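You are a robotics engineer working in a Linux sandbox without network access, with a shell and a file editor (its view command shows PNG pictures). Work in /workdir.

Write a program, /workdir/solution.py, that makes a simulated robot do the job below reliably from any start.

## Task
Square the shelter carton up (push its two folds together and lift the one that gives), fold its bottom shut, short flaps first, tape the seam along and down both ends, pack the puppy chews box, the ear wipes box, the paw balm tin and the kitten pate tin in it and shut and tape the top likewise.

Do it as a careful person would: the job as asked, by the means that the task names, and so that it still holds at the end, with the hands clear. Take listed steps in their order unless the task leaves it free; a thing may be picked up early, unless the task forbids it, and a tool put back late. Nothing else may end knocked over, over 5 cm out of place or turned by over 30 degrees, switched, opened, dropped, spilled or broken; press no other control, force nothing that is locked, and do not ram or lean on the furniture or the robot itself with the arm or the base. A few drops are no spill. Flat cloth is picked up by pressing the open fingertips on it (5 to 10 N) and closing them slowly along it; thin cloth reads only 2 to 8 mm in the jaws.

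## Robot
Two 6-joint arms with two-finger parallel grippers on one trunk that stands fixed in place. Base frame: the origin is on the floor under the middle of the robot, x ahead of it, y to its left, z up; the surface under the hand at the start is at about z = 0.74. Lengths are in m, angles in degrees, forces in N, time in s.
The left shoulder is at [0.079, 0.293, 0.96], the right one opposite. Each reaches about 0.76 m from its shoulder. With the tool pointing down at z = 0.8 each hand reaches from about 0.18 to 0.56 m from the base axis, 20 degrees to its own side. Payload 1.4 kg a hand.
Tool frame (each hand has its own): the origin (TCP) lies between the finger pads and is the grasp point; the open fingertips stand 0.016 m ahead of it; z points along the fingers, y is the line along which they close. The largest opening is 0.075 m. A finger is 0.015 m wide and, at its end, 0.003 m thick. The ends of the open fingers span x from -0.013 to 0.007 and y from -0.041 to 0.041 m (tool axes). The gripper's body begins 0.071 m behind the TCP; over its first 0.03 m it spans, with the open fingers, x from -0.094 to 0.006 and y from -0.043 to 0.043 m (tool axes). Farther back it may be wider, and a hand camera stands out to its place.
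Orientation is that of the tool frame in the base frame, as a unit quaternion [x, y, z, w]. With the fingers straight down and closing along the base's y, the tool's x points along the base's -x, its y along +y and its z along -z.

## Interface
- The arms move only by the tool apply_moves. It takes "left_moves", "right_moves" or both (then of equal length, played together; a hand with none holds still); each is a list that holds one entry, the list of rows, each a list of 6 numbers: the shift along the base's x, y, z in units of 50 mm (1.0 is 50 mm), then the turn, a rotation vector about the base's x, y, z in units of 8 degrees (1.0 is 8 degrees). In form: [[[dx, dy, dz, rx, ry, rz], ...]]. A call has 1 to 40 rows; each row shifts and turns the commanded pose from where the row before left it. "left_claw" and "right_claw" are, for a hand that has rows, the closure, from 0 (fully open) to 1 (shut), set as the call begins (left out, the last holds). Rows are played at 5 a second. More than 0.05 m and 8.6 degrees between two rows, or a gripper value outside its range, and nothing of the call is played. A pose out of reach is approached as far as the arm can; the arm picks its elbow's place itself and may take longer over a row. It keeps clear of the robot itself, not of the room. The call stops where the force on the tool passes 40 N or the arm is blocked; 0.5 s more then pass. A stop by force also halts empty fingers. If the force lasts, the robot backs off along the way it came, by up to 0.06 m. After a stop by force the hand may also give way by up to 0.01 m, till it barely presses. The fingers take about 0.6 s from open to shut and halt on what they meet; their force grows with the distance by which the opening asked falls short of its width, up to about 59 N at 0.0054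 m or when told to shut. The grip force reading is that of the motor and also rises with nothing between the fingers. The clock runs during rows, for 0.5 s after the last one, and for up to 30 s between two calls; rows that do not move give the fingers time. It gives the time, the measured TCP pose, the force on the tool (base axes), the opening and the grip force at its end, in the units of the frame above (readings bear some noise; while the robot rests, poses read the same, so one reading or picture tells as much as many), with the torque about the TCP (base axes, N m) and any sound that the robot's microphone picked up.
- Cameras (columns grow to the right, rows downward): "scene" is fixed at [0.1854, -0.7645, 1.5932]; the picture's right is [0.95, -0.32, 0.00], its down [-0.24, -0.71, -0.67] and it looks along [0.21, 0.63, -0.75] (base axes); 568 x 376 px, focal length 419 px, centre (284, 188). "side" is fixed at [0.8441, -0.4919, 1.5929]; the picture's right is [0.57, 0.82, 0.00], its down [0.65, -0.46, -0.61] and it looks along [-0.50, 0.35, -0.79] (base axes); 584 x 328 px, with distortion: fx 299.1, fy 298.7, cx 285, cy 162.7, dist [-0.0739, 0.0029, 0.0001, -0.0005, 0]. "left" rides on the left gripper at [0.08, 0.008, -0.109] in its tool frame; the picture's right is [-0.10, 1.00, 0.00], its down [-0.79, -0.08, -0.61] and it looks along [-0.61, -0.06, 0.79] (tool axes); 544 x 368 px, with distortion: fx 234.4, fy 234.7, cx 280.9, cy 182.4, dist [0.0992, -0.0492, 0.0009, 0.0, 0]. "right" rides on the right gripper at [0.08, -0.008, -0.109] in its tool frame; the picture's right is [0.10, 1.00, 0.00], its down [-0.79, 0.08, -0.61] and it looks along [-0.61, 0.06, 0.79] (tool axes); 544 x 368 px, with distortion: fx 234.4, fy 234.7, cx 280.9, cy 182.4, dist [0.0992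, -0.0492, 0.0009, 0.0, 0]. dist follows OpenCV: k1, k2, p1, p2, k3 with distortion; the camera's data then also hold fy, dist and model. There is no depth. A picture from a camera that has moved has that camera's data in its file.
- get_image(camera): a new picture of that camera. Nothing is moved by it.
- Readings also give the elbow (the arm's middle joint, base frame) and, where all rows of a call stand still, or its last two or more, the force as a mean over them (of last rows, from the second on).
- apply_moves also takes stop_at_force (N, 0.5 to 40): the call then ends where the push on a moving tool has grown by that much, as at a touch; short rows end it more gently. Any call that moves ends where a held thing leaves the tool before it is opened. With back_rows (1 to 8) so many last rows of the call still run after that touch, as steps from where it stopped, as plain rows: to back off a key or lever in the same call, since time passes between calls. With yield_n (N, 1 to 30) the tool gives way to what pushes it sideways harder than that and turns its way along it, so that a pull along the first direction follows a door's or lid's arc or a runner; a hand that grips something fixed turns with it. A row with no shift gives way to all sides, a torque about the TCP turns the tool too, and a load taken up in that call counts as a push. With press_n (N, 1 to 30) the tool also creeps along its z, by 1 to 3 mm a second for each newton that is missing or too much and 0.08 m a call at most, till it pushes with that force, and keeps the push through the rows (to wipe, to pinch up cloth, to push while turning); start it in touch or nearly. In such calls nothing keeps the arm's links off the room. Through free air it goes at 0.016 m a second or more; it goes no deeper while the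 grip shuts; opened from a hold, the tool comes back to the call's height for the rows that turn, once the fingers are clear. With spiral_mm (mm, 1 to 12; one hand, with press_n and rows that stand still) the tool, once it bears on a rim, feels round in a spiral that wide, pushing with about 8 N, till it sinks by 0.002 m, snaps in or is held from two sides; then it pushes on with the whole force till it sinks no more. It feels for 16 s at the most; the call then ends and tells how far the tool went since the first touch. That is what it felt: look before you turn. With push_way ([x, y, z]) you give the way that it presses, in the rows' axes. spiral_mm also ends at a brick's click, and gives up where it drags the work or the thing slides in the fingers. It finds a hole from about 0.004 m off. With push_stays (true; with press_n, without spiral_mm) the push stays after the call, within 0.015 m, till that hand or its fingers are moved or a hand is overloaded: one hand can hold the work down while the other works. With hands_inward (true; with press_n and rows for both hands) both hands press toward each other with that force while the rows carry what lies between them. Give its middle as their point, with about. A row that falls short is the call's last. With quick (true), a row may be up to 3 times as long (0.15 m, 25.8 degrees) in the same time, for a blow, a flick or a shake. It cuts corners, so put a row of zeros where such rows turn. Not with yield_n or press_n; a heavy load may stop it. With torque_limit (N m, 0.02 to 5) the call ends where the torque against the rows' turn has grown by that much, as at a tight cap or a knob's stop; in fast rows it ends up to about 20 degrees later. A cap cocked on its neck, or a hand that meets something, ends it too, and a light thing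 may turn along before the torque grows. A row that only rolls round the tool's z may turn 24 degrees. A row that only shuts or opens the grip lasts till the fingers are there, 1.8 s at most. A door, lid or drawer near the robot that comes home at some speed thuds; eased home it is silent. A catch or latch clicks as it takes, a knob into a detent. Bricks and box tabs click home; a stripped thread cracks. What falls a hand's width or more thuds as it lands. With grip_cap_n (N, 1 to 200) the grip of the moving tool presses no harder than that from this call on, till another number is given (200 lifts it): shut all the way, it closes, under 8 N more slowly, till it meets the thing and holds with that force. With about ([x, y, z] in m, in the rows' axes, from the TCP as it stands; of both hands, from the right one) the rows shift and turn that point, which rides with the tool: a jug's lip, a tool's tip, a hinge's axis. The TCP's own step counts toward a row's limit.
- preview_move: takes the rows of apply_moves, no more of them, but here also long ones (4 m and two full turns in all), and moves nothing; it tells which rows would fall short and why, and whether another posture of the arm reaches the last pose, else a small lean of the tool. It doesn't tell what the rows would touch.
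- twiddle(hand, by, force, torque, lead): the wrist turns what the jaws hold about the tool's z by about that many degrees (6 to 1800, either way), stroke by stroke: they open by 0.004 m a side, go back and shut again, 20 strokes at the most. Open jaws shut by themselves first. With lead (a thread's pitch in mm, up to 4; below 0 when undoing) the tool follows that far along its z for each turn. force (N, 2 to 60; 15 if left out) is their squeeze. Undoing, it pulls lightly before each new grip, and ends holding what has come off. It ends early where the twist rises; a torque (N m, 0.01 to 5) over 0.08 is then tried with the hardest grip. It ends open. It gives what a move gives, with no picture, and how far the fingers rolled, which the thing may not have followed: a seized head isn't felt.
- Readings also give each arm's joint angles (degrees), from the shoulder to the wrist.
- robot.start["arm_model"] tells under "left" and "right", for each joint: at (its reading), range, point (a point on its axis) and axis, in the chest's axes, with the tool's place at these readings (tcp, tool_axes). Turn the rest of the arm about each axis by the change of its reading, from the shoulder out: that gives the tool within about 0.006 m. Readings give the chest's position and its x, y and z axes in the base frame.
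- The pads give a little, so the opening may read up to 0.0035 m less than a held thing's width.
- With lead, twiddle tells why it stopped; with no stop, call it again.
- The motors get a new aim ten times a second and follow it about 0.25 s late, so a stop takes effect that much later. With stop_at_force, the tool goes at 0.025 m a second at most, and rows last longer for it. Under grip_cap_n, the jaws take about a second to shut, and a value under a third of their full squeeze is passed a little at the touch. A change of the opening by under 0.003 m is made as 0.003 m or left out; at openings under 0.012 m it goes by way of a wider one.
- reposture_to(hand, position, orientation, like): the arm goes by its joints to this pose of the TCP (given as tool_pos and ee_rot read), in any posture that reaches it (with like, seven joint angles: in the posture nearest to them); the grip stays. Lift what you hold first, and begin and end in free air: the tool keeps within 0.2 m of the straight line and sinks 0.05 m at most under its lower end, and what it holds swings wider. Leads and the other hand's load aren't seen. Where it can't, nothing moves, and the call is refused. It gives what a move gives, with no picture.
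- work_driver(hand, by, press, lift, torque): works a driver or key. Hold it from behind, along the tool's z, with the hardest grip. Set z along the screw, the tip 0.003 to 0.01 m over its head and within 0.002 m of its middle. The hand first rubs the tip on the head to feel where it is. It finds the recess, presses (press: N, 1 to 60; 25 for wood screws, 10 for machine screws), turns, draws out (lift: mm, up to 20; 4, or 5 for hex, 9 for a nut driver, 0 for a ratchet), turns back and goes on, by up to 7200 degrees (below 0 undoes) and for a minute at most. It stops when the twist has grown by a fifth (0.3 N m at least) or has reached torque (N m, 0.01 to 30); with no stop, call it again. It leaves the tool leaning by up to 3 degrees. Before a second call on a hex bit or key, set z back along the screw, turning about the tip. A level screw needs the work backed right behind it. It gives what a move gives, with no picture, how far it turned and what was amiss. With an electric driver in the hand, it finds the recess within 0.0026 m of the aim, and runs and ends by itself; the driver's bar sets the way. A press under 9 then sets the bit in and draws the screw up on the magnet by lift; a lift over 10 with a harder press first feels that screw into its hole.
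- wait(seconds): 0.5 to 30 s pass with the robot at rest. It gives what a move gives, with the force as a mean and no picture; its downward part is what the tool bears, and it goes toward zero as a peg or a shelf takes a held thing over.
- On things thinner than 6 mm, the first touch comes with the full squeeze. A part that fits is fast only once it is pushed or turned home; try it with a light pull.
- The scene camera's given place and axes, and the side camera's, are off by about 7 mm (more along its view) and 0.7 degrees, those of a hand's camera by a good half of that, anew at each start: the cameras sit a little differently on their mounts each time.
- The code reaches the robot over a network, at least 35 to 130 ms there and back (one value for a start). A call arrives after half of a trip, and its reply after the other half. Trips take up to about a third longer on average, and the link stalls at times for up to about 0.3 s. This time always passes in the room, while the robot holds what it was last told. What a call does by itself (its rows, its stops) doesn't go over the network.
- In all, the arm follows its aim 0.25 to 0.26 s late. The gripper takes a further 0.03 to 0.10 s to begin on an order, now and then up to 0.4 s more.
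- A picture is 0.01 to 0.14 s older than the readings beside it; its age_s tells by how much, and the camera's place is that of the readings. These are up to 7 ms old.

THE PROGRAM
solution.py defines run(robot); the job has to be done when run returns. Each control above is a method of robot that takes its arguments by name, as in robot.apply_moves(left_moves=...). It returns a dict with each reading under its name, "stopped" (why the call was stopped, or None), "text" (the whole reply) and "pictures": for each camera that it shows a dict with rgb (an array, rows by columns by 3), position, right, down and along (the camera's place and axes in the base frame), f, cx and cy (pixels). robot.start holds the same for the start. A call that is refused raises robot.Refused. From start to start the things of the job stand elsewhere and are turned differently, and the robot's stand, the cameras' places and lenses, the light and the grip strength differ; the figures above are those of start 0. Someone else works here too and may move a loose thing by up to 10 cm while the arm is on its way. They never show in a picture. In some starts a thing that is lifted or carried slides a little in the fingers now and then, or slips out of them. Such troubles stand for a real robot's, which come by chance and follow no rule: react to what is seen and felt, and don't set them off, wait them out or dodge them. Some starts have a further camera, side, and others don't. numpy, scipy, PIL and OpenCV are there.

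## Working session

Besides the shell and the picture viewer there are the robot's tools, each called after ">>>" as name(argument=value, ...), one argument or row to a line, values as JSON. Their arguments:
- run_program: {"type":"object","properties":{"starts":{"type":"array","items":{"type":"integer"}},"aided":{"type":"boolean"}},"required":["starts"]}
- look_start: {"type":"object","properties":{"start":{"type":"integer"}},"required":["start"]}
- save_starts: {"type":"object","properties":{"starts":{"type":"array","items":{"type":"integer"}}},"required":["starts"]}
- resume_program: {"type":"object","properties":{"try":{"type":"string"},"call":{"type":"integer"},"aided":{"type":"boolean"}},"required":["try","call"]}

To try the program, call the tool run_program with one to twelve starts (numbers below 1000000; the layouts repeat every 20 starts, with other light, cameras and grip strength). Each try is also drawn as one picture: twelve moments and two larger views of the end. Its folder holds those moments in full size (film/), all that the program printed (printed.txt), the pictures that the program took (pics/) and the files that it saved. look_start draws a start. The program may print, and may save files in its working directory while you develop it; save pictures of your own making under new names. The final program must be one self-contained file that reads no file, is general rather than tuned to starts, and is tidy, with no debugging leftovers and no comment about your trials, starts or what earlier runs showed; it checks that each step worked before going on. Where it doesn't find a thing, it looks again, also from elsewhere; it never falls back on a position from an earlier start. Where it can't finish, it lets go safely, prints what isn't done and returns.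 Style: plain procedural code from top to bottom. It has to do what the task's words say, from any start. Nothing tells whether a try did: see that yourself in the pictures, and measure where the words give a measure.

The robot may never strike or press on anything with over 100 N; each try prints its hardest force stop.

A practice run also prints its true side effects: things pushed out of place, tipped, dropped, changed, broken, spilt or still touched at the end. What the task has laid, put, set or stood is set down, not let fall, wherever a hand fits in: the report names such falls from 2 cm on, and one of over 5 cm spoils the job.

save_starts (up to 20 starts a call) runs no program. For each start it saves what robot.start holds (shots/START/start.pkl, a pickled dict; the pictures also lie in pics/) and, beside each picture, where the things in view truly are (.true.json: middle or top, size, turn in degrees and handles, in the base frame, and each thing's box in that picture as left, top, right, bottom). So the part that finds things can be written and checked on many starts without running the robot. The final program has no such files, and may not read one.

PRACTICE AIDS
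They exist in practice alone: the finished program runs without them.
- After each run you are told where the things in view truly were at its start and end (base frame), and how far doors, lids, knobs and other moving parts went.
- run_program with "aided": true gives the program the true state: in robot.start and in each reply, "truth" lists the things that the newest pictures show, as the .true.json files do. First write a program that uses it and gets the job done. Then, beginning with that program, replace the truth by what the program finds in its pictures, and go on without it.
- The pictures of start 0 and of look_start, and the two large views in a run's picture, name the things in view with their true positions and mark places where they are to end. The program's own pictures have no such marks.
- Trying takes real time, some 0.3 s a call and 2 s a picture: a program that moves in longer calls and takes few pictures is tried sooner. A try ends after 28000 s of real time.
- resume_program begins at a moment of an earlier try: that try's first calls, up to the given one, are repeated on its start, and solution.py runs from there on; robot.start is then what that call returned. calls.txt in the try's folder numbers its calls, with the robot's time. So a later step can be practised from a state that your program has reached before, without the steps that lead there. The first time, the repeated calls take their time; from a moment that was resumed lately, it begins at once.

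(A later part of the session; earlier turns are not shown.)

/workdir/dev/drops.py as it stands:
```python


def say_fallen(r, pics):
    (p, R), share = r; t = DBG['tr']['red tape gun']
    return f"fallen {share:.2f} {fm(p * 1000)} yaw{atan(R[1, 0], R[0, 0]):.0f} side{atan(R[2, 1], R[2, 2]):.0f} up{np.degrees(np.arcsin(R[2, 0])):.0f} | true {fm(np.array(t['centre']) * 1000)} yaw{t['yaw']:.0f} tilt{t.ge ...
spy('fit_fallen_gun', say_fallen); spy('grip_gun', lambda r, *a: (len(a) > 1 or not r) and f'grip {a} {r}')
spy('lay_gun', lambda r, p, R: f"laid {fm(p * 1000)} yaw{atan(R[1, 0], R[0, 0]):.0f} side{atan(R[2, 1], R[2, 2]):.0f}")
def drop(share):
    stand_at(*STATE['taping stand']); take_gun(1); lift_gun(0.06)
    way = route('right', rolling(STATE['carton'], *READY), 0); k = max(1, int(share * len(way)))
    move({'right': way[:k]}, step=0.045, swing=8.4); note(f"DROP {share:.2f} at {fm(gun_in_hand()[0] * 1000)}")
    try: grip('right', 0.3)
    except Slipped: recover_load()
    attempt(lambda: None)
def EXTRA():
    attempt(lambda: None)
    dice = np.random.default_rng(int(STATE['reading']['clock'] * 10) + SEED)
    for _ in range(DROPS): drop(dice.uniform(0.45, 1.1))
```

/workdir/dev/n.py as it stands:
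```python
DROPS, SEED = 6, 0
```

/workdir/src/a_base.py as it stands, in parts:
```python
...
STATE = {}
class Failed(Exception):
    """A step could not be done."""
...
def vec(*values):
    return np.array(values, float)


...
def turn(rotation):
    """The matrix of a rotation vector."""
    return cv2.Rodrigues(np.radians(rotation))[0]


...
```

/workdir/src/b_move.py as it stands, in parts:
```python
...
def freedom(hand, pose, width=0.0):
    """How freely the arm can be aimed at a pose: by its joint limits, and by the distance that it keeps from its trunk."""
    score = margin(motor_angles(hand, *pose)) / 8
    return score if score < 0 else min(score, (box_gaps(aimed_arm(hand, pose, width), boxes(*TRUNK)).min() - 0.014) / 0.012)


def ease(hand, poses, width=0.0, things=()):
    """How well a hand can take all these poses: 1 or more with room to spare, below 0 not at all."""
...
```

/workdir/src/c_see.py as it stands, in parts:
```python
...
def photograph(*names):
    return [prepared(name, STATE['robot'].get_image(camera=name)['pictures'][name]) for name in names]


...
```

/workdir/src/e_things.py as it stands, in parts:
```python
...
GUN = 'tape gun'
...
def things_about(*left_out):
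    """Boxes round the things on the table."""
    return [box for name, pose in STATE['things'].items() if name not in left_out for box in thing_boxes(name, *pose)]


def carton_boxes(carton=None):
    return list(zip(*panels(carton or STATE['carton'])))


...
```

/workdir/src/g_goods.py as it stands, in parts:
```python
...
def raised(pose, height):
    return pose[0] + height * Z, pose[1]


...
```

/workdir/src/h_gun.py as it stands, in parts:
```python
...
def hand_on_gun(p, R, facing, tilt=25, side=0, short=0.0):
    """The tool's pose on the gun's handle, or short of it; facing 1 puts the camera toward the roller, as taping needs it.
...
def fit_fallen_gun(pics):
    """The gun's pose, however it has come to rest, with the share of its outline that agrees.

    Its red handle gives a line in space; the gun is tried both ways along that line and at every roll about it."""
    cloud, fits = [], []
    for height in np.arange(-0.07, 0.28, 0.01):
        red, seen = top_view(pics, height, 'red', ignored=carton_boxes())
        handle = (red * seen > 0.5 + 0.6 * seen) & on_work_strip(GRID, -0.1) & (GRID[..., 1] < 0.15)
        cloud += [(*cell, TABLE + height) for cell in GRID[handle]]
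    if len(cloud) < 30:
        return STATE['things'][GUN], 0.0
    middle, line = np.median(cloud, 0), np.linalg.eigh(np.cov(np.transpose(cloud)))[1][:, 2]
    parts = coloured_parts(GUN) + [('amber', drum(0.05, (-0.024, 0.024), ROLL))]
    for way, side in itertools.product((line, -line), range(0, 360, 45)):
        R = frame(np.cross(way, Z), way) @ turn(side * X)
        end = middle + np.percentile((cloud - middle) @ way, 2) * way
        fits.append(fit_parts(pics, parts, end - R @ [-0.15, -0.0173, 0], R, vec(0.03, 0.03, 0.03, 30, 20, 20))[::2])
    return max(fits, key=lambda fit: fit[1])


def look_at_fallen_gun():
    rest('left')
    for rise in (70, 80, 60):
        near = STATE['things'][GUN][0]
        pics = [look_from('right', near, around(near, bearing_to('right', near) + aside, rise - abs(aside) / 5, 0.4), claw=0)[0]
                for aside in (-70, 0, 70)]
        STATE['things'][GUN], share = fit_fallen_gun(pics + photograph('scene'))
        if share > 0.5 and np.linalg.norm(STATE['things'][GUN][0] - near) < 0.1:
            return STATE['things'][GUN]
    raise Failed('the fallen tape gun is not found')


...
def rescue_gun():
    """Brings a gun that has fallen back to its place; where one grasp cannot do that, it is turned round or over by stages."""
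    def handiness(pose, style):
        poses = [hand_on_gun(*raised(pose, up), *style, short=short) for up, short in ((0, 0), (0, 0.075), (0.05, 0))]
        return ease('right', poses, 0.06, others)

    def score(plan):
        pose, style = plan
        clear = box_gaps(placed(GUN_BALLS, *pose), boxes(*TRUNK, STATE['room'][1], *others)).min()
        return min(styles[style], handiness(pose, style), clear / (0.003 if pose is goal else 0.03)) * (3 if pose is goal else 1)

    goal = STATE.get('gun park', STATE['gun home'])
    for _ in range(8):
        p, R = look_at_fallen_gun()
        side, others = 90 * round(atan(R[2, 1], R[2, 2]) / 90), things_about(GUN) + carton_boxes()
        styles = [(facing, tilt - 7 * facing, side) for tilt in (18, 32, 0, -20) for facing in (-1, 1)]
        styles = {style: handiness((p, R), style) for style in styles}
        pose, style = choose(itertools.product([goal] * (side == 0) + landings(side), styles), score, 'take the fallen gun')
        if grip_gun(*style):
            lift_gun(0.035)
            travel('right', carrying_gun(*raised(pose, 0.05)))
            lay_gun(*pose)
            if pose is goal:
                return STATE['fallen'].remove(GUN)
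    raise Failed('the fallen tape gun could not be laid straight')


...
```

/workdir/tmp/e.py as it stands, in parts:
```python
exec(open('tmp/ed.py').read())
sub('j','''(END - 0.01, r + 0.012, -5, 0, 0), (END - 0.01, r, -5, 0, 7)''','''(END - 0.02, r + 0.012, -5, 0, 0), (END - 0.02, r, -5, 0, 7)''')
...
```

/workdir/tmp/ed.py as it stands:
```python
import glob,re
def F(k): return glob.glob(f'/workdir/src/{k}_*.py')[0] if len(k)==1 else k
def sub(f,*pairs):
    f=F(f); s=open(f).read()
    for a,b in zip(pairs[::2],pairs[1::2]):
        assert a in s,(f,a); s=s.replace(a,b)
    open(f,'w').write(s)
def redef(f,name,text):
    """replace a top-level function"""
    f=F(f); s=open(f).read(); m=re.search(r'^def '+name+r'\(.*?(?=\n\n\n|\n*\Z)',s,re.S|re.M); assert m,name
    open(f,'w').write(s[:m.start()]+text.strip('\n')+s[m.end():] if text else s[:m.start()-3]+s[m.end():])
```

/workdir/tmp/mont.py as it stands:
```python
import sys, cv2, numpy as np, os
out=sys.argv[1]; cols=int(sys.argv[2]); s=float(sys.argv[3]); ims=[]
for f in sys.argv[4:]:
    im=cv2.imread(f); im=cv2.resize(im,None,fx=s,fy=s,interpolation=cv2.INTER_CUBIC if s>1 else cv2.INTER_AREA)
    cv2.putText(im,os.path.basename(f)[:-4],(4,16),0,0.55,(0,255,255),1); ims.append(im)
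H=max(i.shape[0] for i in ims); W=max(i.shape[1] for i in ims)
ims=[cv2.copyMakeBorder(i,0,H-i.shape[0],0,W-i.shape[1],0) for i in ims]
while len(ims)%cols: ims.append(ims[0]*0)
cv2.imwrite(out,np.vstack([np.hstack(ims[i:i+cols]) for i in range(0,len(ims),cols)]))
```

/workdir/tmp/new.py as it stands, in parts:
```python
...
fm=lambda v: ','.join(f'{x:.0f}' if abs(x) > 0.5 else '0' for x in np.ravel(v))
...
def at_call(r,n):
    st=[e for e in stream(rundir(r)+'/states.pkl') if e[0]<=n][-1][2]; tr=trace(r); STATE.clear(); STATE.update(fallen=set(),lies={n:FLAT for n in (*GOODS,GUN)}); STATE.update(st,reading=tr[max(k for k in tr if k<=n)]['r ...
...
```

>>> run_program(
  starts=[420,422,425,426,429,433],
  aided=true,
)

```text
start 420: the program ran to its end; ended at 719 s after 347 calls; force stops 0; side effects: none; picture: runs/096_start420/film.png
truly, at the start (base frame, m): shelter carton middle [0.374, -0.13, 0.742], turned -113.0 degrees; puppy chews box middle [0.456, 0.196, 0.757], turned 136.0 degrees; shelter carton inside top [0.333, -0.112, 0.818], turned -113.0 degrees; ear wipes box middle [0.305, 0.231, 0.753], turned 132.0 degrees; paw balm tin middle [0.321, 0.087, 0.755], turned -167.0 degrees; kitten pate tin middle [0.426, 0.066, 0.757], turned 38.0 degrees; shelter carton left bottom flap middle [0.31, -0.064, 0.748], turned to 0.0 degrees (shut 90.0, open 0.0); shelter carton front bottom flap middle [0.293, -0.095, 0.742], turned to 0.0 degrees (shut 90.0, open 0.0); shelter carton left wall middle [0.388, -0.098, 0.748], turned to 2.0 degrees (shut 90.0, open 0.0); shelter carton back bottom flap middle [0.234, -0.233, 0.751], turned to 0.0 degrees (shut 90.0, open 0.0); shelter carton back wall middle [0.315, -0.268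, 0.751], turned to 178.0 degrees (shut 90.0, open 0.0); shelter carton left top flap middle [0.466, -0.131, 0.748], turned to 0.0 degrees (shut 90.0, open 0.0); shelter carton right bottom flap middle [0.224, -0.267, 0.744], turned to -0.0 degrees (shut 90.0, open 0.0); shelter carton front top flap middle [0.456, -0.165, 0.742], turned to 0.0 degrees (shut 90.0, open 0.0); shelter carton right wall middle [0.302, -0.3, 0.744], turned to 2.0 degrees (shut 90.0, open 0.0); shelter carton back top flap middle [0.397, -0.303, 0.751], turned to 0.0 degrees (shut 90.0, open 0.0)
truly, at the end (base frame, m): shelter carton middle [0.347, -0.235, 0.866], turned -51.0 degrees; puppy chews box middle [0.456, 0.196, 0.757], turned 136.0 degrees; shelter carton inside top [0.407, -0.186, 0.911], turned -51.0 degrees; ear wipes box middle [0.305, 0.231, 0.753], turned 132.0 degrees; paw balm tin middle [0.321, 0.087, 0.755], turned -167.0 degrees; kitten pate tin middle [0.417, 0.117, 0.757], turned 7.0 degrees; keeper cap middle [0.318, 0.517, 0.749], turned -98.0 degrees; treat tube middle [0.293, 0.377, 0.781], turned -88.0 degrees; red tape gun middle [0.488, -0.517, 0.769], turned 120.0 degrees; spinner base middle [0.456, 0.62, 0.756], turned -91.0 degrees; treat tube middle [0.403, 0.371, 0.781], turned -85.0 degrees; shelter carton front bottom flap middle [0.369, -0.217, 0.943], turned to 47.1 degrees (shut 90.0, open 0.0); shelter carton right bottom flap middle [0.455, -0.244, 0.915], turned to 87.8 degrees (shut 90.0, open 0.0); shelter carton right wall middle [0.479, -0.274, 0.866], turned to 88.7 degrees (shut 90.0, open 0.0); shelter carton front top flap middle [0.347, -0.235, 0.778], turned to 0.1 degrees (shut 90.0, open 0.0); forked post middle [0.324, 0.851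, 0.749], turned 3.0 degrees
truly, parts that move: shelter carton left bottom flap turns from 90 (shut) to 0 (open) degrees: 0 at the start, 0 to 155.1 on the way, 87.8 at the end; shelter carton front bottom flap turns from 90 (shut) to 0 (open) degrees: 0 at the start, 0 to 90.3 on the way, 47.1 at the end; shelter carton left wall turns from 90 (shut) to 0 (open) degrees: 2 at the start, 2 to 135 on the way, 88.7 at the end; shelter carton back bottom flap turns from 90 (shut) to 0 (open) degrees: 0 at the start, 0 to 90.3 on the way, 46.9 at the end; shelter carton back wall turns from 90 (shut) to 0 (open) degrees: 178 at the start, 45 to 178 on the way, 91.3 at the end; shelter carton left top flap turns from 90 (shut) to 0 (open) degrees: 0 at the start, 0 to 0 on the way, 0 at the end; shelter carton right bottom flap turns from 90 (shut) to 0 (open) degrees: -0 at the start, -0 to 154.8 on the way, 87.8 at the end; shelter carton front top flap turns from 90 (shut) to 0 (open) degrees: 0 at the start, 0 to 3.1 on the way, 0.1 at the end

start 422: the program ran to its end; ended at 417 s after 208 calls; force stops 0; side effects: none; picture: runs/096_start422/film.png
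truly, at the start (base frame, m): shelter carton middle [0.373, -0.189, 0.742], turned -109.0 degrees; puppy chews box middle [0.38, 0.032, 0.757], turned 7.0 degrees; shelter carton inside top [0.331, -0.174, 0.818], turned -109.0 degrees; ear wipes box middle [0.297, 0.158, 0.753], turned -58.0 degrees; paw balm tin middle [0.252, 0.057, 0.755], turned 100.0 degrees; kitten pate tin middle [0.497, 0.043, 0.757], turned 0.0 degrees; shelter carton left wall middle [0.385, -0.156, 0.748], turned to 2.0 degrees (shut 90.0, open 0.0); shelter carton front bottom flap middle [0.289, -0.159, 0.742], turned to 0.0 degrees (shut 90.0, open 0.0); shelter carton left bottom flap middle [0.305, -0.128, 0.748], turned to 0.0 degrees (shut 90.0, open 0.0); shelter carton back wall middle [0.323, -0.33, 0.751], turned to 178.0 degrees (shut 90.0, open 0.0); shelter carton back bottom flap middle [0.239, -0.301, 0.751], turned to 0.0 degrees (shut 90.0, open 0.0); shelter carton front top flap middle [0.457, -0.219, 0.742], turned to 0.0 degrees (shut 90.0, open 0.0); shelter carton left top flap middle [0.465, -0.184, 0.748], turned to 0.0 degrees (shut 90.0, open 0.0); shelter carton right wall middle [0.311, -0.364, 0.744], turned to 2.0 degrees (shut 90.0, open 0.0); shelter carton back top flap middle [0.407, -0.36, 0.751], turned to 0.0 degrees (shut 90.0, open 0.0); treat tube middle [0.387, 0.28, 0.781], turned -86.0 degrees
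truly, at the end (base frame, m): shelter carton middle [0.294, -0.193, 0.866], turned -60.0 degrees; puppy chews box middle [0.364, 0.057, 0.757], turned -23.0 degrees; shelter carton inside top [0.36, -0.154, 0.911], turned -60.0 degrees; ear wipes box middle [0.297, 0.158, 0.753], turned -58.0 degrees; paw balm tin middle [0.252, 0.057, 0.755], turned 100.0 degrees; kitten pate tin middle [0.497, 0.043, 0.757], turned 0.0 degrees; red tape gun middle [0.506, -0.515, 0.789], turned 81.0 degrees; keeper cap middle [0.306, 0.428, 0.749], turned -99.0 degrees; spinner base middle [0.447, 0.528, 0.756], turned -92.0 degrees; forked post middle [0.321, 0.762, 0.749], turned 2.0 degrees; treat tube middle [0.277, 0.289, 0.781], turned -89.0 degrees; leaflet middle [0.637, -0.498, 0.873], turned -92.0 degrees; forked post middle [0.324, 0.839, 0.749], turned -1.0 degrees; treat tube middle [0.387, 0.28, 0.781], turned -86.0 degrees; forked post middle [0.485, 0.75, 0.749], turned -4.0 degrees
truly, parts that move: shelter carton left wall turns from 90 (shut) to 0 (open) degrees: 2 at the start, 2 to 135 on the way, 88.9 at the end; shelter carton front bottom flap turns from 90 (shut) to 0 (open) degrees: 0 at the start, -1.5 to 90.2 on the way, 47 at the end; shelter carton left bottom flap turns from 90 (shut) to 0 (open) degrees: 0 at the start, 0 to 155.5 on the way, 87.6 at the end; shelter carton back wall turns from 90 (shut) to 0 (open) degrees: 178 at the start, 45 to 178 on the way, 91.1 at the end; shelter carton back bottom flap turns from 90 (shut) to 0 (open) degrees: 0 at the start, -1.5 to 90.3 on the way, 46.6 at the end; shelter carton front top flap turns from 90 (shut) to 0 (open) degrees: 0 at the start, 0 to 2.6 on the way, 0.6 at the end; shelter carton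 left top flap turns from 90 (shut) to 0 (open) degrees: 0 at the start, 0 to 0 on the way, 0 at the end; shelter carton right wall turns from 90 (shut) to 0 (open) degrees: 2 at the start, 2 to 89.4 on the way, 88.9 at the end

start 425: the program ran to its end; ended at 584 s after 287 calls; force stops 0; side effects: none; picture: runs/096_start425/film.png
truly, at the start (base frame, m): shelter carton middle [0.391, -0.176, 0.742], turned -95.0 degrees; puppy chews box middle [0.329, 0.032, 0.757], turned 178.0 degrees; shelter carton inside top [0.347, -0.172, 0.818], turned -95.0 degrees; ear wipes box middle [0.45, 0.142, 0.753], turned -89.0 degrees; paw balm tin middle [0.562, 0.003, 0.755], turned 87.0 degrees; kitten pate tin middle [0.532, 0.102, 0.757], turned 172.0 degrees; shelter carton left bottom flap middle [0.31, -0.134, 0.748], turned to 0.0 degrees (shut 90.0, open 0.0); shelter carton front bottom flap middle [0.303, -0.169, 0.742], turned to 0.0 degrees (shut 90.0, open 0.0); shelter carton left wall middle [0.394, -0.141, 0.748], turned to 2.0 degrees (shut 90.0, open 0.0); treat tube middle [0.337, 0.3, 0.781], turned -92.0 degrees; keeper cap middle [0.372, 0.438, 0.749], turned -102.0 degrees; shelter carton back bottom flap middle [0.29, -0.318, 0.751], turned to 0.0 degrees (shut 90.0, open 0.0); shelter carton left top flap middle [0.479, -0.149, 0.748], turned to 0.0 degrees (shut 90.0, open 0.0); shelter carton back wall middle [0.378, -0.326, 0.751], turned to 178.0 degrees (shut 90.0, open 0.0); shelter carton front top flap middle [0.48, -0.184, 0.742], turned to 0.0 degrees (shut 90.0, open 0.0); treat tube middle [0.446, 0.286, 0.781], turned -89.0 degrees
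truly, at the end (base frame, m): shelter carton middle [0.352, -0.233, 0.866], turned -52.0 degrees; puppy chews box middle [0.329, 0.032, 0.757], turned 178.0 degrees; shelter carton inside top [0.412, -0.185, 0.911], turned -52.0 degrees; ear wipes box middle [0.45, 0.142, 0.753], turned -89.0 degrees; paw balm tin middle [0.562, 0.003, 0.755], turned 87.0 degrees; kitten pate tin middle [0.532, 0.102, 0.757], turned 172.0 degrees; red tape gun middle [0.451, -0.628, 0.784], turned 118.0 degrees; keeper cap middle [0.372, 0.438, 0.749], turned -102.0 degrees; treat tube middle [0.337, 0.3, 0.781], turned -92.0 degrees; shelter carton front bottom flap middle [0.374, -0.215, 0.943], turned to 47.4 degrees (shut 90.0, open 0.0); forked post middle [0.403, 0.77, 0.749], turned -1.0 degrees; spinner base middle [0.518, 0.531, 0.756], turned -95.0 degrees; shelter carton right bottom flap middle [0.458, -0.243, 0.915], turned to 87.1 degrees (shut 90.0, open 0.0); shelter carton right wall middle [0.482, -0.273, 0.866], turned to 89.5 degrees (shut 90.0, open 0.0); shelter carton front top flap middle [0.351, -0.233, 0.778], turned to -0.9 degrees (shut 90.0, open 0.0); treat tube middle [0.446, 0.286, 0.781], turned -89.0 degrees
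truly, parts that move: shelter carton left bottom flap turns from 90 (shut) to 0 (open) degrees: 0 at the start, 0 to 155.3 on the way, 87.5 at the end; shelter carton front bottom flap turns from 90 (shut) to 0 (open) degrees: 0 at the start, -0.3 to 90.3 on the way, 47.4 at the end; shelter carton left wall turns from 90 (shut) to 0 (open) degrees: 2 at the start, 2 to 135 on the way, 89.5 at the end; shelter carton back bottom flap turns from 90 (shut) to 0 (open) degrees: 0 at the start, -0.6 to 90.3 on the way, 47.2 at the end; shelter carton left top flap turns from 90 (shut) to 0 (open) degrees: 0 at the start, 0 to 0 on the way, 0 at the end; shelter carton back wall turns from 90 (shut) to 0 (open) degrees: 178 at the start, 45 to 178 on the way, 90.5 at the end; shelter carton front top flap turns from 90 (shut) to 0 (open) degrees: 0 at the start, -2 to 2.4 on the way, -0.9 at the end; shelter carton back top flap turns from 90 (shut) to 0 (open) degrees: 0 at the start, 0 to 2.3 on the way, 1.4 at the end

start 426: the program ran to its end; ended at 469 s after 223 calls; force stops 0; side effects: none; picture: runs/096_start426/film.png
truly, at the start (base frame, m): shelter carton middle [0.301, -0.112, 0.742], turned -93.0 degrees; puppy chews box middle [0.237, 0.051, 0.757], turned 89.0 degrees; shelter carton inside top [0.257, -0.11, 0.818], turned -93.0 degrees; ear wipes box middle [0.4, 0.222, 0.753], turned -54.0 degrees; paw balm tin middle [0.203, 0.237, 0.755], turned -23.0 degrees; kitten pate tin middle [0.334, 0.127, 0.757], turned 6.0 degrees; treat tube middle [0.355, 0.356, 0.781], turned -86.0 degrees; treat tube middle [0.464, 0.332, 0.781], turned -100.0 degrees; treat tube middle [0.246, 0.366, 0.781], turned -89.0 degrees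; shelter carton left bottom flap middle [0.218, -0.073, 0.748], turned to 0.0 degrees (shut 90.0, open 0.0); shelter carton left wall middle [0.303, -0.077, 0.748], turned to 2.0 degrees (shut 90.0, open 0.0); shelter carton front bottom flap middle [0.213, -0.108, 0.742], turned to 0.0 degrees (shut 90.0, open 0.0); shelter carton left top flap middle [0.388, -0.081, 0.748], turned to 0.0 degrees (shut 90.0, open 0.0); shelter carton back bottom flap middle [0.205, -0.257, 0.751], turned to 0.0 degrees (shut 90.0, open 0.0); shelter carton front top flap middle [0.39, -0.116, 0.742], turned to 0.0 degrees (shut 90.0, open 0.0); shelter carton back wall middle [0.294, -0.261, 0.751], turned to 178.0 degrees (shut 90.0, open 0.0)
truly, at the end (base frame, m): shelter carton middle [0.25, -0.195, 0.866], turned -61.0 degrees; puppy chews box middle [0.223, 0.081, 0.757], turned 59.0 degrees; ear wipes box middle [0.4, 0.222, 0.753], turned -54.0 degrees; paw balm tin middle [0.203, 0.237, 0.755], turned -23.0 degrees; kitten pate tin middle [0.334, 0.127, 0.757], turned 6.0 degrees; red tape gun middle [0.393, -0.626, 0.767], turned 75.0 degrees; keeper cap middle [0.275, 0.505, 0.749], turned -99.0 degrees; treat tube middle [0.246, 0.366, 0.781], turned -89.0 degrees; spinner base middle [0.416, 0.604, 0.756], turned -92.0 degrees; treat tube middle [0.355, 0.356, 0.781], turned -86.0 degrees; forked post middle [0.291, 0.838, 0.749], turned 2.0 degrees; treat tube middle [0.464, 0.332, 0.781], turned -100.0 degrees
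truly, parts that move: shelter carton left bottom flap turns from 90 (shut) to 0 (open) degrees: 0 at the start, 0 to 154.8 on the way, 87 at the end; shelter carton left wall turns from 90 (shut) to 0 (open) degrees: 2 at the start, 2 to 135 on the way, 89.6 at the end; shelter carton front bottom flap turns from 90 (shut) to 0 (open) degrees: 0 at the start, 0 to 90.3 on the way, 47 at the end; shelter carton left top flap turns from 90 (shut) to 0 (open) degrees: 0 at the start, 0 to 0.1 on the way, 0.1 at the end; shelter carton back bottom flap turns from 90 (shut) to 0 (open) degrees: 0 at the start, 0 to 90 on the way, 46.3 at the end; shelter carton front top flap turns from 90 (shut) to 0 (open) degrees: 0 at the start, 0 to 2.3 on the way, 0.2 at the end; shelter carton back wall turns from 90 (shut) to 0 (open) degrees: 178 at the start, 45 to 178 on the way, 90.4 at the end; shelter carton back top flap turns from 90 (shut) to 0 (open) degrees: 0 at the start, -0.3 to 1.9 on the way, 1.3 at the end

start 429: the program ran to its end; ended at 355 s after 194 calls; force stops 0; side effects: none; picture: runs/096_start429/film.png
truly, at the start (base frame, m): shelter carton middle [0.503, -0.065, 0.742], turned -108.0 degrees; puppy chews box middle [0.471, 0.225, 0.757], turned 22.0 degrees; shelter carton inside top [0.461, -0.051, 0.818], turned -108.0 degrees; ear wipes box middle [0.618, 0.245, 0.753], turned 81.0 degrees; paw balm tin middle [0.383, 0.169, 0.755], turned -66.0 degrees; kitten pate tin middle [0.621, 0.147, 0.757], turned -138.0 degrees; shelter carton back bottom flap middle [0.372, -0.18, 0.751], turned to 0.0 degrees (shut 90.0, open 0.0); shelter carton front bottom flap middle [0.419, -0.037, 0.742], turned to 0.0 degrees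 (shut 90.0, open 0.0); shelter carton right bottom flap middle [0.365, -0.214, 0.744], turned to -0.0 degrees (shut 90.0, open 0.0); shelter carton left bottom flap middle [0.433, -0.005, 0.748], turned to 0.0 degrees (shut 90.0, open 0.0); shelter carton back wall middle [0.456, -0.207, 0.751], turned to 178.0 degrees (shut 90.0, open 0.0); shelter carton right wall middle [0.445, -0.241, 0.744], turned to 2.0 degrees (shut 90.0, open 0.0); shelter carton left wall middle [0.514, -0.032, 0.748], turned to 2.0 degrees (shut 90.0, open 0.0); treat tube middle [0.381, 0.375, 0.781], turned -83.0 degrees; keeper cap middle [0.394, 0.516, 0.749], turned -93.0 degrees; shelter carton back top flap middle [0.541, -0.235, 0.751], turned to 0.0 degrees (shut 90.0, open 0.0)
truly, at the end (base frame, m): shelter carton middle [0.382, -0.231, 0.866], turned -51.0 degrees; puppy chews box middle [0.471, 0.225, 0.757], turned 22.0 degrees; shelter carton inside top [0.441, -0.183, 0.911], turned -51.0 degrees; ear wipes box middle [0.618, 0.245, 0.753], turned 81.0 degrees; paw balm tin middle [0.383, 0.169, 0.755], turned -66.0 degrees; kitten pate tin middle [0.621, 0.147, 0.757], turned -138.0 degrees; red tape gun middle [0.511, -0.536, 0.769], turned 65.0 degrees; keeper cap middle [0.394, 0.516, 0.749], turned -93.0 degrees; treat tube middle [0.381, 0.375, 0.781], turned -83.0 degrees; shelter carton front bottom flap middle [0.404, -0.214, 0.943], turned to 47.4 degrees (shut 90.0, open 0.0); spinner base middle [0.523, 0.631, 0.756], turned -86.0 degrees; shelter carton right wall middle [0.513, -0.269, 0.866], turned to 89.8 degrees (shut 90.0, open 0.0); treat tube middle [0.491, 0.378, 0.781], turned -80.0 degrees; shelter carton right bottom flap middle [0.488, -0.24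, 0.915], turned to 86.8 degrees (shut 90.0, open 0.0); forked post middle [0.372, 0.849, 0.749], turned 8.0 degrees
truly, parts that move: shelter carton back bottom flap turns from 90 (shut) to 0 (open) degrees: 0 at the start, 0 to 90.3 on the way, 47.5 at the end; shelter carton front bottom flap turns from 90 (shut) to 0 (open) degrees: 0 at the start, 0 to 90.3 on the way, 47.4 at the end; shelter carton right bottom flap turns from 90 (shut) to 0 (open) degrees: -0 at the start, -0 to 154 on the way, 86.8 at the end; shelter carton left bottom flap turns from 90 (shut) to 0 (open) degrees: 0 at the start, 0 to 155.3 on the way, 87.3 at the end; shelter carton back wall turns from 90 (shut) to 0 (open) degrees: 178 at the start, 45 to 178 on the way, 90.2 at the end; shelter carton right wall turns from 90 (shut) to 0 (open) degrees: 2 at the start, 2 to 135 on the way, 89.8 at the end; shelter carton left wall turns from 90 (shut) to 0 (open) degrees: 2 at the start, 2 to 135 on the way, 89.8 at the end; shelter carton back top flap turns from 90 (shut) to 0 (open) degrees: 0 at the start, -0.8 to 4.3 on the way, 1.5 at the end

start 433: the program ran to its end; ended at 491 s after 244 calls; force stops 0; side effects: none; picture: runs/096_start433/film.png
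truly, at the start (base frame, m): puppy chews box middle [0.353, 0.031, 0.757], turned -100.0 degrees; shelter carton inside top [0.361, -0.139, 0.818], turned -86.0 degrees; ear wipes box middle [0.434, 0.219, 0.753], turned -98.0 degrees; paw balm tin middle [0.369, 0.136, 0.755], turned 14.0 degrees; kitten pate tin middle [0.464, 0.13, 0.757], turned -68.0 degrees; shelter carton left bottom flap middle [0.318, -0.107, 0.748], turned to 0.0 degrees (shut 90.0, open 0.0); keeper cap middle [0.291, 0.468, 0.749], turned -93.0 degrees; shelter carton front bottom flap middle [0.317, -0.142, 0.742], turned to 0.0 degrees (shut 90.0, open 0.0); spinner base middle [0.421, 0.582, 0.756], turned -86.0 degrees; shelter carton left wall middle [0.403, -0.101, 0.748], turned to 2.0 degrees (shut 90.0, open 0.0); treat tube middle [0.388, 0.329, 0.781], turned -80.0 degrees; treat tube middle [0.278, 0.326, 0.781], turned -83.0 degrees; shelter carton back bottom flap middle [0.327, -0.292, 0.751], turned to 0.0 degrees (shut 90.0, open 0.0); shelter carton left top flap middle [0.487, -0.095, 0.748], turned to 0.0 degrees (shut 90.0, open 0.0); shelter carton back wall middle [0.415, -0.286, 0.751], turned to 178.0 degrees (shut 90.0, open 0.0); shelter carton front top flap middle [0.494, -0.13, 0.742], turned to 0.0 degrees (shut 90.0, open 0.0)
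truly, at the end (base frame, m): shelter carton middle [0.35, -0.23, 0.866], turned -52.0 degrees; puppy chews box middle [0.353, 0.031, 0.757], turned -100.0 degrees; shelter carton inside top [0.411, -0.183, 0.911], turned -52.0 degrees; ear wipes box middle [0.434, 0.219, 0.753], turned -98.0 degrees; paw balm tin middle [0.369, 0.136, 0.755], turned 14.0 degrees; kitten pate tin middle [0.464, 0.13, 0.757], turned -68.0 degrees; red tape gun middle [0.6, -0.585, 0.769], turned 114.0 degrees; keeper cap middle [0.291, 0.468, 0.749], turned -93.0 degrees; leaflet middle [0.724, -0.414, 0.873], turned -84.0 degrees; shelter carton right wall middle [0.479, -0.272, 0.866], turned to 89.8 degrees (shut 90.0, open 0.0); shelter carton right bottom flap middle [0.456, -0.242, 0.915], turned to 87.2 degrees (shut 90.0, open 0.0); spinner base middle [0.421, 0.582, 0.756], turned -86.0 degrees; treat tube middle [0.278, 0.326, 0.781], turned -83.0 degrees; shelter carton right top flap middle [0.479, -0.272, 0.782], turned to -0.0 degrees (shut 90.0, open 0.0); shelter carton front bottom flap middle [0.372, -0.213, 0.943], turned to 47.5 degrees (shut 90.0, open 0.0); forked post middle [0.27, 0.801, 0.749], turned 8.0 degrees
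truly, parts that move: shelter carton left bottom flap turns from 90 (shut) to 0 (open) degrees: 0 at the start, 0 to 154.7 on the way, 87.2 at the end; shelter carton front bottom flap turns from 90 (shut) to 0 (open) degrees: 0 at the start, 0 to 90.3 on the way, 47.5 at the end; shelter carton left wall turns from 90 (shut) to 0 (open) degrees: 2 at the start, 2 to 135 on the way, 89.8 at the end; shelter carton back bottom flap turns from 90 (shut) to 0 (open) degrees: 0 at the start, 0 to 90.3 on the way, 47.7 at the end; shelter carton left top flap turns from 90 (shut) to 0 (open) degrees: 0 at the start, 0 to 0 on the way, 0 at the end; shelter carton back wall turns from 90 (shut) to 0 (open) degrees: 178 at the start, 45 to 178 on the way, 90.2 at the end; shelter carton front top flap turns from 90 (shut) to 0 (open) degrees: 0 at the start, -3.9 to 2.3 on the way, -0.3 at the end; shelter carton back top flap turns from 90 (shut) to 0 (open) degrees: 0 at the start, -0.2 to 4.6 on the way, 1.4 at the end
```

```bash
cd /workdir && for d in runs/096*; do echo "== $d"; sed -n '/DROP\|FAIL/,$p' $d/sum.txt | grep -v "drop tape slid\|SLIPPED" | sed 's/\[[0-9@]*\]//g' | cut -c1-150; done
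```

```text
== runs/096_start420
DROP 0.77 at 384,-541,868
   195 fallen 0.62 391,-532,829 yaw137 side-89 up-48 | true 399,-532,827 yaw136 tilt90
   199 grip (1, 11, -90) True
   *205 lay_gun tape moved -28,22,-14
   205 laid 473,-460,793 yaw-113 side-27
   213 fallen 0.35 449,-361,788 yaw-126 side-179 up27 | true 445,-433,769 yaw-125 tilt0
   220 fallen 0.64 440,-437,774 yaw-125 side-1 up2 | true 445,-433,769 yaw-125 tilt0
   224 grip (-1, 7, 0) True
   230 laid 396,-565,769 yaw17 side-0
DROP 0.52 at 384,-524,865
   254 fallen 0.70 448,-549,774 yaw71 side3 up-1 | true 457,-551,769 yaw72 tilt0
   258 grip (-1, 7, 0) True
   264 laid 396,-565,769 yaw17 side-0
DROP 0.81 at 378,-543,868
   288 fallen 0.62 388,-530,829 yaw148 side-88 up-47 | true 396,-531,827 yaw147 tilt90
   292 grip (1, 11, -90) True
   *298 lay_gun tape moved -32,24,-14
   298 laid 473,-460,793 yaw-113 side-27
   306 fallen 0.35 444,-360,785 yaw-125 side179 up27 | true 440,-434,769 yaw-124 tilt0
   313 fallen 0.64 435,-438,773 yaw-124 side-1 up2 | true 440,-434,769 yaw-124 tilt0
   317 grip (-1, 7, 0) True
   323 laid 396,-565,769 yaw17 side-0
DROP 0.63 at 383,-528,867
   347 fallen 0.66 478,-517,772 yaw120 side3 up0 | true 488,-517,769 yaw120 tilt0
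FAIL @347 NoPosture('no posture to take the fallen gun') choose:458<rescue_gun:1566<attempt:2279<drop:2469<EXTRA:2473
== runs/096_start422
DROP 0.95 at 500,-378,1012
   !179 drop heard: thud
   194 fallen 0.74 504,-509,794 yaw82 side-92 up21 | true 506,-515,789 yaw81 tilt90
   201 fallen 0.31 481,-659,717 yaw-89 side155 up-46 | true 506,-515,789 yaw81 tilt90
   208 fallen 0.26 479,-564,818 yaw120 side-150 up51 | true 506,-515,789 yaw81 tilt90
FAIL @208 Failed('the fallen tape gun is not found') look_at_fallen_gun:1535<rescue_gun:1562<attempt:2279<drop:2469<EXTRA:2473
== runs/096_start425
DROP 0.60 at 348,-529,879
   185 fallen 0.61 373,-509,826 yaw108 side-90 up-48 | true 378,-509,827 yaw107 tilt90
   189 grip (1, 25, -90) True
   *195 lay_gun tape moved -24,38,-14
   195 laid 420,-541,793 yaw-119 side-27
   202 fallen 0.66 402,-502,768 yaw-127 side-0 up2 | true 407,-497,769 yaw-128 tilt0
   206 grip (1, 11, 0) True
   212 laid 377,-614,769 yaw11 side-0
DROP 0.53 at 352,-530,880
   236 fallen 0.64 356,-523,827 yaw105 side-88 up-48 | true 361,-523,827 yaw104 tilt90
   240 grip (1, 25, -90) True
   *246 lay_gun tape moved -21,34,-14
   246 laid 420,-541,793 yaw-119 side-27
   253 fallen 0.68 401,-507,769 yaw-127 side1 up2 | true 406,-501,769 yaw-127 tilt0
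   257 grip (1, 11, 0) True
   263 laid 377,-614,769 yaw11 side-0
DROP 0.61 at 351,-532,882
   287 fallen 0.67 442,-628,788 yaw118 side-92 up28 | true 451,-628,784 yaw118 tilt90
FAIL @287 NoPosture('no posture to take the fallen gun') choose:458<rescue_gun:1566<attempt:2279<drop:2469<EXTRA:2473
== runs/096_start426
DROP 1.04 at 456,-388,1033
   !194 drop heard: thud
   209 fallen 0.48 401,-627,770 yaw74 side-180 up6 | true 393,-626,767 yaw75 tilt174
   216 fallen 0.30 387,-675,775 yaw75 side-176 up16 | true 393,-626,767 yaw75 tilt174
   223 fallen 0.43 401,-629,768 yaw75 side179 up4 | true 393,-626,767 yaw75 tilt174
FAIL @223 Failed('the fallen tape gun is not found') look_at_fallen_gun:1535<rescue_gun:1562<attempt:2279<drop:2469<EXTRA:2473
== runs/096_start429
DROP 0.49 at 472,-517,858
   194 fallen 0.73 508,-536,774 yaw65 side2 up0 | true 511,-536,769 yaw65 tilt0
FAIL @194 NoPosture('no posture to take the fallen gun') choose:458<rescue_gun:1566<attempt:2279<drop:2469<EXTRA:2473
== runs/096_start433
DROP 0.66 at 405,-534,934
   185 fallen 0.63 516,-527,799 yaw145 side-94 up9 | true 518,-523,798 yaw145 tilt90
   189 grip (1, -27, -90) True
   *196 lay_gun tape moved -37,-9,-11
   196 laid 534,-493,793 yaw-110 side-27
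   203 fallen 0.72 492,-500,769 yaw-99 side1 up3 | true 490,-491,769 yaw-100 tilt0
   207 grip (1, 11, 0) True
   213 laid 467,-611,769 yaw25 side-0
DROP 0.96 at 511,-424,1009
   !222 drop heard: thud
   237 fallen 0.75 596,-587,774 yaw114 side3 up1 | true 600,-585,769 yaw114 tilt0
   244 fallen 0.67 599,-589,774 yaw115 side1 up3 | true 600,-585,769 yaw114 tilt0
FAIL @244 NoPosture('no posture to take the fallen gun') choose:458<rescue_gun:1566<attempt:2279<drop:2469<EXTRA:2473
```

```bash
cd /workdir && grep -n "def drag_good" -A26 src/g_goods.py; cat > tmp/q3.py <<'E'
exec(open('/workdir/tmp/new.py').read())
for r,n,p,yaw,side,up in (('096_429',194,(508,-536,774),65,0,0),('096_420',347,(478,-517,772),120,0,0),('096_425',287,(442,-628,788),118,-90,28),('096_433',244,(599,-589,774),115,0,0)):
    at_call(r,n); p=vec(*p)/1000; R=turn(yaw*Z)@turn(-up*Y)@turn(side*X); others=things_about(GUN)+carton_boxes()
    print(r,'depth',fm((p-STATE['edge'])@STATE['inward']*1000),fm(STATE['gun home'][0]*1000))
    for st in [(facing, tilt - 7 * facing, side) for tilt in (18, 32, 0, -20,-35) for facing in (-1, 1)]:
        poses=[hand_on_gun(*raised((p,R), u), *st, short=short) for u, short in ((0, 0), (0, 0.075), (0.05, 0))]
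        print('  ',st[:2],'%.1f/%.1f/%.1f'%(min(freedom('right',q,.06) for q in poses),ease('right',poses,.06),ease('right',poses,.06,others)),end='')
    print()
E
python3 tmp/q3.py;  python3 tmp/mont.py tmp/m.png 4 0.55 runs/096_start422/s{196,198,200,201}_*.png runs/096_start426/s{204,206,208,209}_*.png
```

```text
84:def drag_good(name):
85-    """Drags a good under the shut fingertips to where a hand can take it well; tells whether there was a way to try."""
86-    (start, R), others = STATE['things'][name], things_about(name) + carton_boxes()
87-    yaw, shape = atan(R[1, 0], R[0, 0]), boxes(*others, *STATE['room'][1:])
88-
89-    def way(place, hand, *style):
90-        axes, pull = hand_on_good(name, place, *style)[1], 2 * unit(place - start) - 5 * Z
91-        return [touch(hand, point + (half_sizes(name)[2] + up) * Z, axes, force) for point, up, force in
92-                ((start, 0.04, 0 * Z), (start, 0.002, 0 * Z), (start, 0, -5 * Z), (place, 0, pull), (place, 0.002, 0 * Z), (place, 0.04, 0 * Z))]
93-
94-    for place, _ in free_places(name, start, [yaw], (), 0.12):
95-        passed = np.vstack([good_balls(name, point, yaw) for point in np.linspace(start, place, 5)[1:]])
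96-        if (np.linalg.norm(place - start) > 0.025 and box_gaps(passed, shape).min() > 0.003
97-                and any(grasps(hand, name, place, R, TILTS)[0][0] > 1 for hand in SIDE)):
98-            score, hand, *style = max((min(ease(style[0], way(place, *style), things=others), 2 - abs(style[2]) / 40), *style)
99-                                      for style in itertools.product(SIDE, range(0, 360, 30), TILTS))
100-            if score > 0.3:
101-                rest(OTHER[hand])
102-                travel(hand, way(place, hand, *style)[0], claw=1)
103-                move({hand: way(place, hand, *style)[1:]}, step=0.01)
104-                STATE['things'][name] = place, R
105-                look_at(name)
106-                return True
107-    return False
108-
109-
110-def setting_down(name, place, yaw, tip, *style):
096_429 depth 157 532,-465,769
   (-1, 25) -1.4/-1.4/-1.4   (1, 11) -1.4/-1.4/-1.4   (-1, 39) -1.7/-1.4/-1.4   (1, 25) -1.4/-1.4/-1.4   (-1, 7) -1.4/-1.4/-1.4   (1, -7) -1.4/-1.4/-1.4   (-1, -13) -0.6/-0.6/-0.6   (1, -27) -1.0/-1.0/-1.0   (-1, -28) -1.4/-1.4/-1.4   (1, -42) -1.4/-1.4/-1.4
096_420 depth 291 395,-505,769
   (-1, 25) -4.8/-4.6/-4.6   (1, 11) -1.4/-1.4/-1.4   (-1, 39) -5.4/-5.2/-5.2   (1, 25) -2.3/-1.5/-1.5   (-1, 7) -4.0/-3.9/-3.9   (1, -7) -1.4/-1.4/-1.4   (-1, -13) -3.5/-3.5/-3.5   (1, -27) 3.5/-0.2/-0.2   (-1, -28) -3.5/-3.5/-3.5   (1, -42) 3.9/1.2/1.2
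096_425 depth 279 378,-583,769
   (-1, 25) -6.5/-6.3/-6.3   (1, 11) -4.0/-3.4/-3.4   (-1, 39) -7.1/-6.9/-6.9   (1, 25) -5.1/-4.6/-4.6   (-1, 7) -5.8/-5.7/-5.7   (1, -7) -2.6/-1.9/-1.9   (-1, -13) -5.1/-5.0/-5.0   (1, -27) -1.4/-1.4/-1.4   (-1, -28) -4.6/-4.6/-4.6   (1, -42) 3.9/3.9/3.9
096_433 depth 348 458,-543,769
   (-1, 25) -3.7/-3.6/-3.6   (1, 11) -1.4/-1.4/-1.4   (-1, 39) -4.5/-4.2/-4.2   (1, 25) -2.2/-1.5/-1.5   (-1, 7) -3.0/-2.9/-2.9   (1, -7) -1.4/-1.4/-1.4   (-1, -13) -2.6/-2.6/-2.6   (1, -27) -1.4/-1.4/-1.4   (-1, -28) -2.7/-2.7/-2.7   (1, -42) -1.4/-1.4/-1.4
```

View /workdir/tmp/m.png

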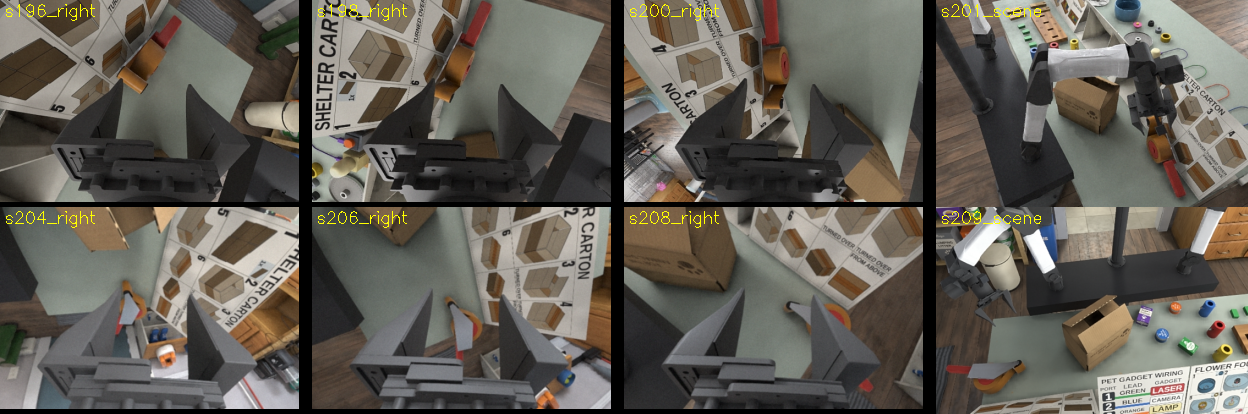

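```bash
cd /workdir && grep -n "def fit_parts" -B22 -A32 src/e_things.py
```

```text
40-
41-
42-def match_part(pic, colour, corners, p, R, reach):
43-    """Points on a part's outline, the pixels near them where its colour ends, the outward normals, and how many were tried."""
44-    pixels = project(pic, corners @ R.T + p)
45-    ring = cv2.convexHull(pixels.astype(np.float32), returnPoints=False)[:, 0]
46-    points, normals = [], []
47-    for a, b in zip(ring, np.roll(ring, -1)):
48-        count = 1 + int(np.linalg.norm(corners[b] - corners[a]) / 0.004)
49-        points += [corners[a] + (corners[b] - corners[a]) * (k + 0.5) / count for k in range(count)]
50-        normals += [unit((pixels[b] - pixels[a])[::-1] * [1, -1] + 1e-9)] * count
51-    seen = visible(pic, np.array(points) @ R.T + p) & (np.ptp(corners[:, 2]) > 0 or (pic['eye'][0] - p) @ R[:, 2] > 0.06)
52-    points, normals = np.array(points)[seen], np.array(normals)[seen]
53-    if not seen.any():
54-        return points, normals, normals, 0
55-    pixels, steps = project(pic, points @ R.T + p), np.arange(-reach, reach + 0.1, 0.5)
56-    coloured = sample(colour_mask(pic, colour, pale=True).astype(np.float32), pixels[:, None] + steps[:, None] * normals[:, None]) > 0.5
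57-    ends = np.where(coloured, steps + 0.25, -np.inf).max(1)
58-    found = np.abs(ends) < reach
59-    return points[found], pixels[found] + ends[found, None] * normals[found], normals[found], len(points)
60-
61-
62:def fit_parts(pics, parts, p, R, spread):
63-    """Fits a thing's pose to its outline in the pictures; also tells how many of the outline's points agree, and what share."""
64-    def misfit(x):
65-        place, axes = nudged(p, R, x)
66-        return np.concatenate([((project(pic, points @ axes.T + place) - pixels) * normals).sum(1)
67-                               for pic, (points, pixels, normals, _) in matches]) * 4 / reach
68-
69-    x = np.zeros(6)
70-    for reach in (16, 12, 8, 6, 4):
71-        matches = [(pic, match_part(pic, *part, *nudged(p, R, x), reach)) for pic in pics for part in parts]
72-        x = solve(misfit, x, spread, 3, trust=0.5)
73-    agree = np.sum(np.abs(misfit(x)) < 2)
74-    return nudged(p, R, x), agree, agree / (1 + sum(match[3] for _, match in matches))
75-
76-
77-def on_work_strip(points, border=0.0):
78-    depth = (points[..., :2] - STATE['edge'][:2]) @ STATE['inward'][:2]
79-    return (depth > border) & (depth < 0.36 - border)
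80-
81-
82-def fits_near(pics, name, near, within):
83-    """Fits a thing that lies on the table to the places near a point where its colour shows."""
84-    colours, parts = zip(*coloured_parts(name))
85-    height = GUN_HEIGHT if name == GUN else half_sizes(name)[2]
86-    evidence = top_view(pics, 1.6 * height, colours[0].split()[0], ignored=carton_boxes() + STATE['room'][2:] + things_about(name, *GOODS))[0]
87-    if name != GUN:
88-        evidence = cv2.morphologyEx(evidence, cv2.MORPH_CLOSE, disc(0.02))
89-    evidence *= on_work_strip(GRID, -0.06) & (np.linalg.norm(GRID - near[:2], axis=2) < within)
90-    spread = vec(0.02, 0.02, 1e-5, 1e-3, 1e-3, 0.01 if is_round(name) else 20)
91-    guesses = [(vec(*near[:2], TABLE), STATE['things'][name][1])] if name in STATE['things'] else []
92-    for _ in range(3):
93-        if evidence.sum() > (3 if name in STATE['fallen'] else 20):
94-            place, axes = best_place(evidence, parts, range(0, 1 if is_round(name) else 360, 6), 0.01)
```

```bash
cd /workdir && cat > tmp/e1.py <<'E'
exec(open('tmp/ed.py').read())
sub('h',"if share > 0.5 and np.linalg.norm(STATE['things'][GUN][0] - near) < 0.1:","if share > 0.42:",
"        STATE['things'][GUN], share = fit_fallen_gun(pics + photograph('scene'))\n","        pose, share = fit_fallen_gun(pics + photograph('scene'))\n",
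"            return STATE['things'][GUN]\n    raise Failed('the fallen tape gun is not","            STATE['things'][GUN] = pose\n            return pose\n    raise Failed('the fallen tape gun is not",
"""    for rise in (70, 80, 60):
        near = STATE['things'][GUN][0]
""","""    fell, home = STATE['things'][GUN][0], STATE['gun home'][0]
    for near, rise in ((fell, 70), ((fell + home) / 2, 60), (home - 0.08 * Y, 70), (home + 0.15 * Y, 80)):
""","(18, 32, 0, -20)","(18, 32, 0, -14, -27 - 9 * (abs(side) == 90))")
E
python3 tmp/e1.py; echo "DROPS, SEED = 3, 1" > dev/n.py; grep -n "^19[4-9]\|^20[0-3]" runs/096_start426/log.txt | cut -c1-60; python3 build.py 8 dev/drops.py dev/n.py from=096_426,096_425 call=203,280 first=9
```

```text
167:194 drop |r 466,-370,1087 F-1,0,1 w53 | C 318,-158,866 y
170:195 release |r 467,-370,1090 F0,1,1 w61
171:196 recover_load |l 250,-85,1040 F1,-1,0 |r 466,-371,108
172:197 travel |l 249,-89,1038 F-1,1,0
173:199 travel |r 242,-300,1046 F0,1,0
175:202 travel |l 235,575,1057 F0,0,0 | C 318,-158,866 y29 p
176:203 travel |r 373,-287,1036 F-1,0,-1 w75
resume 096_start426 call 203
resume 096_start425 call 280
```

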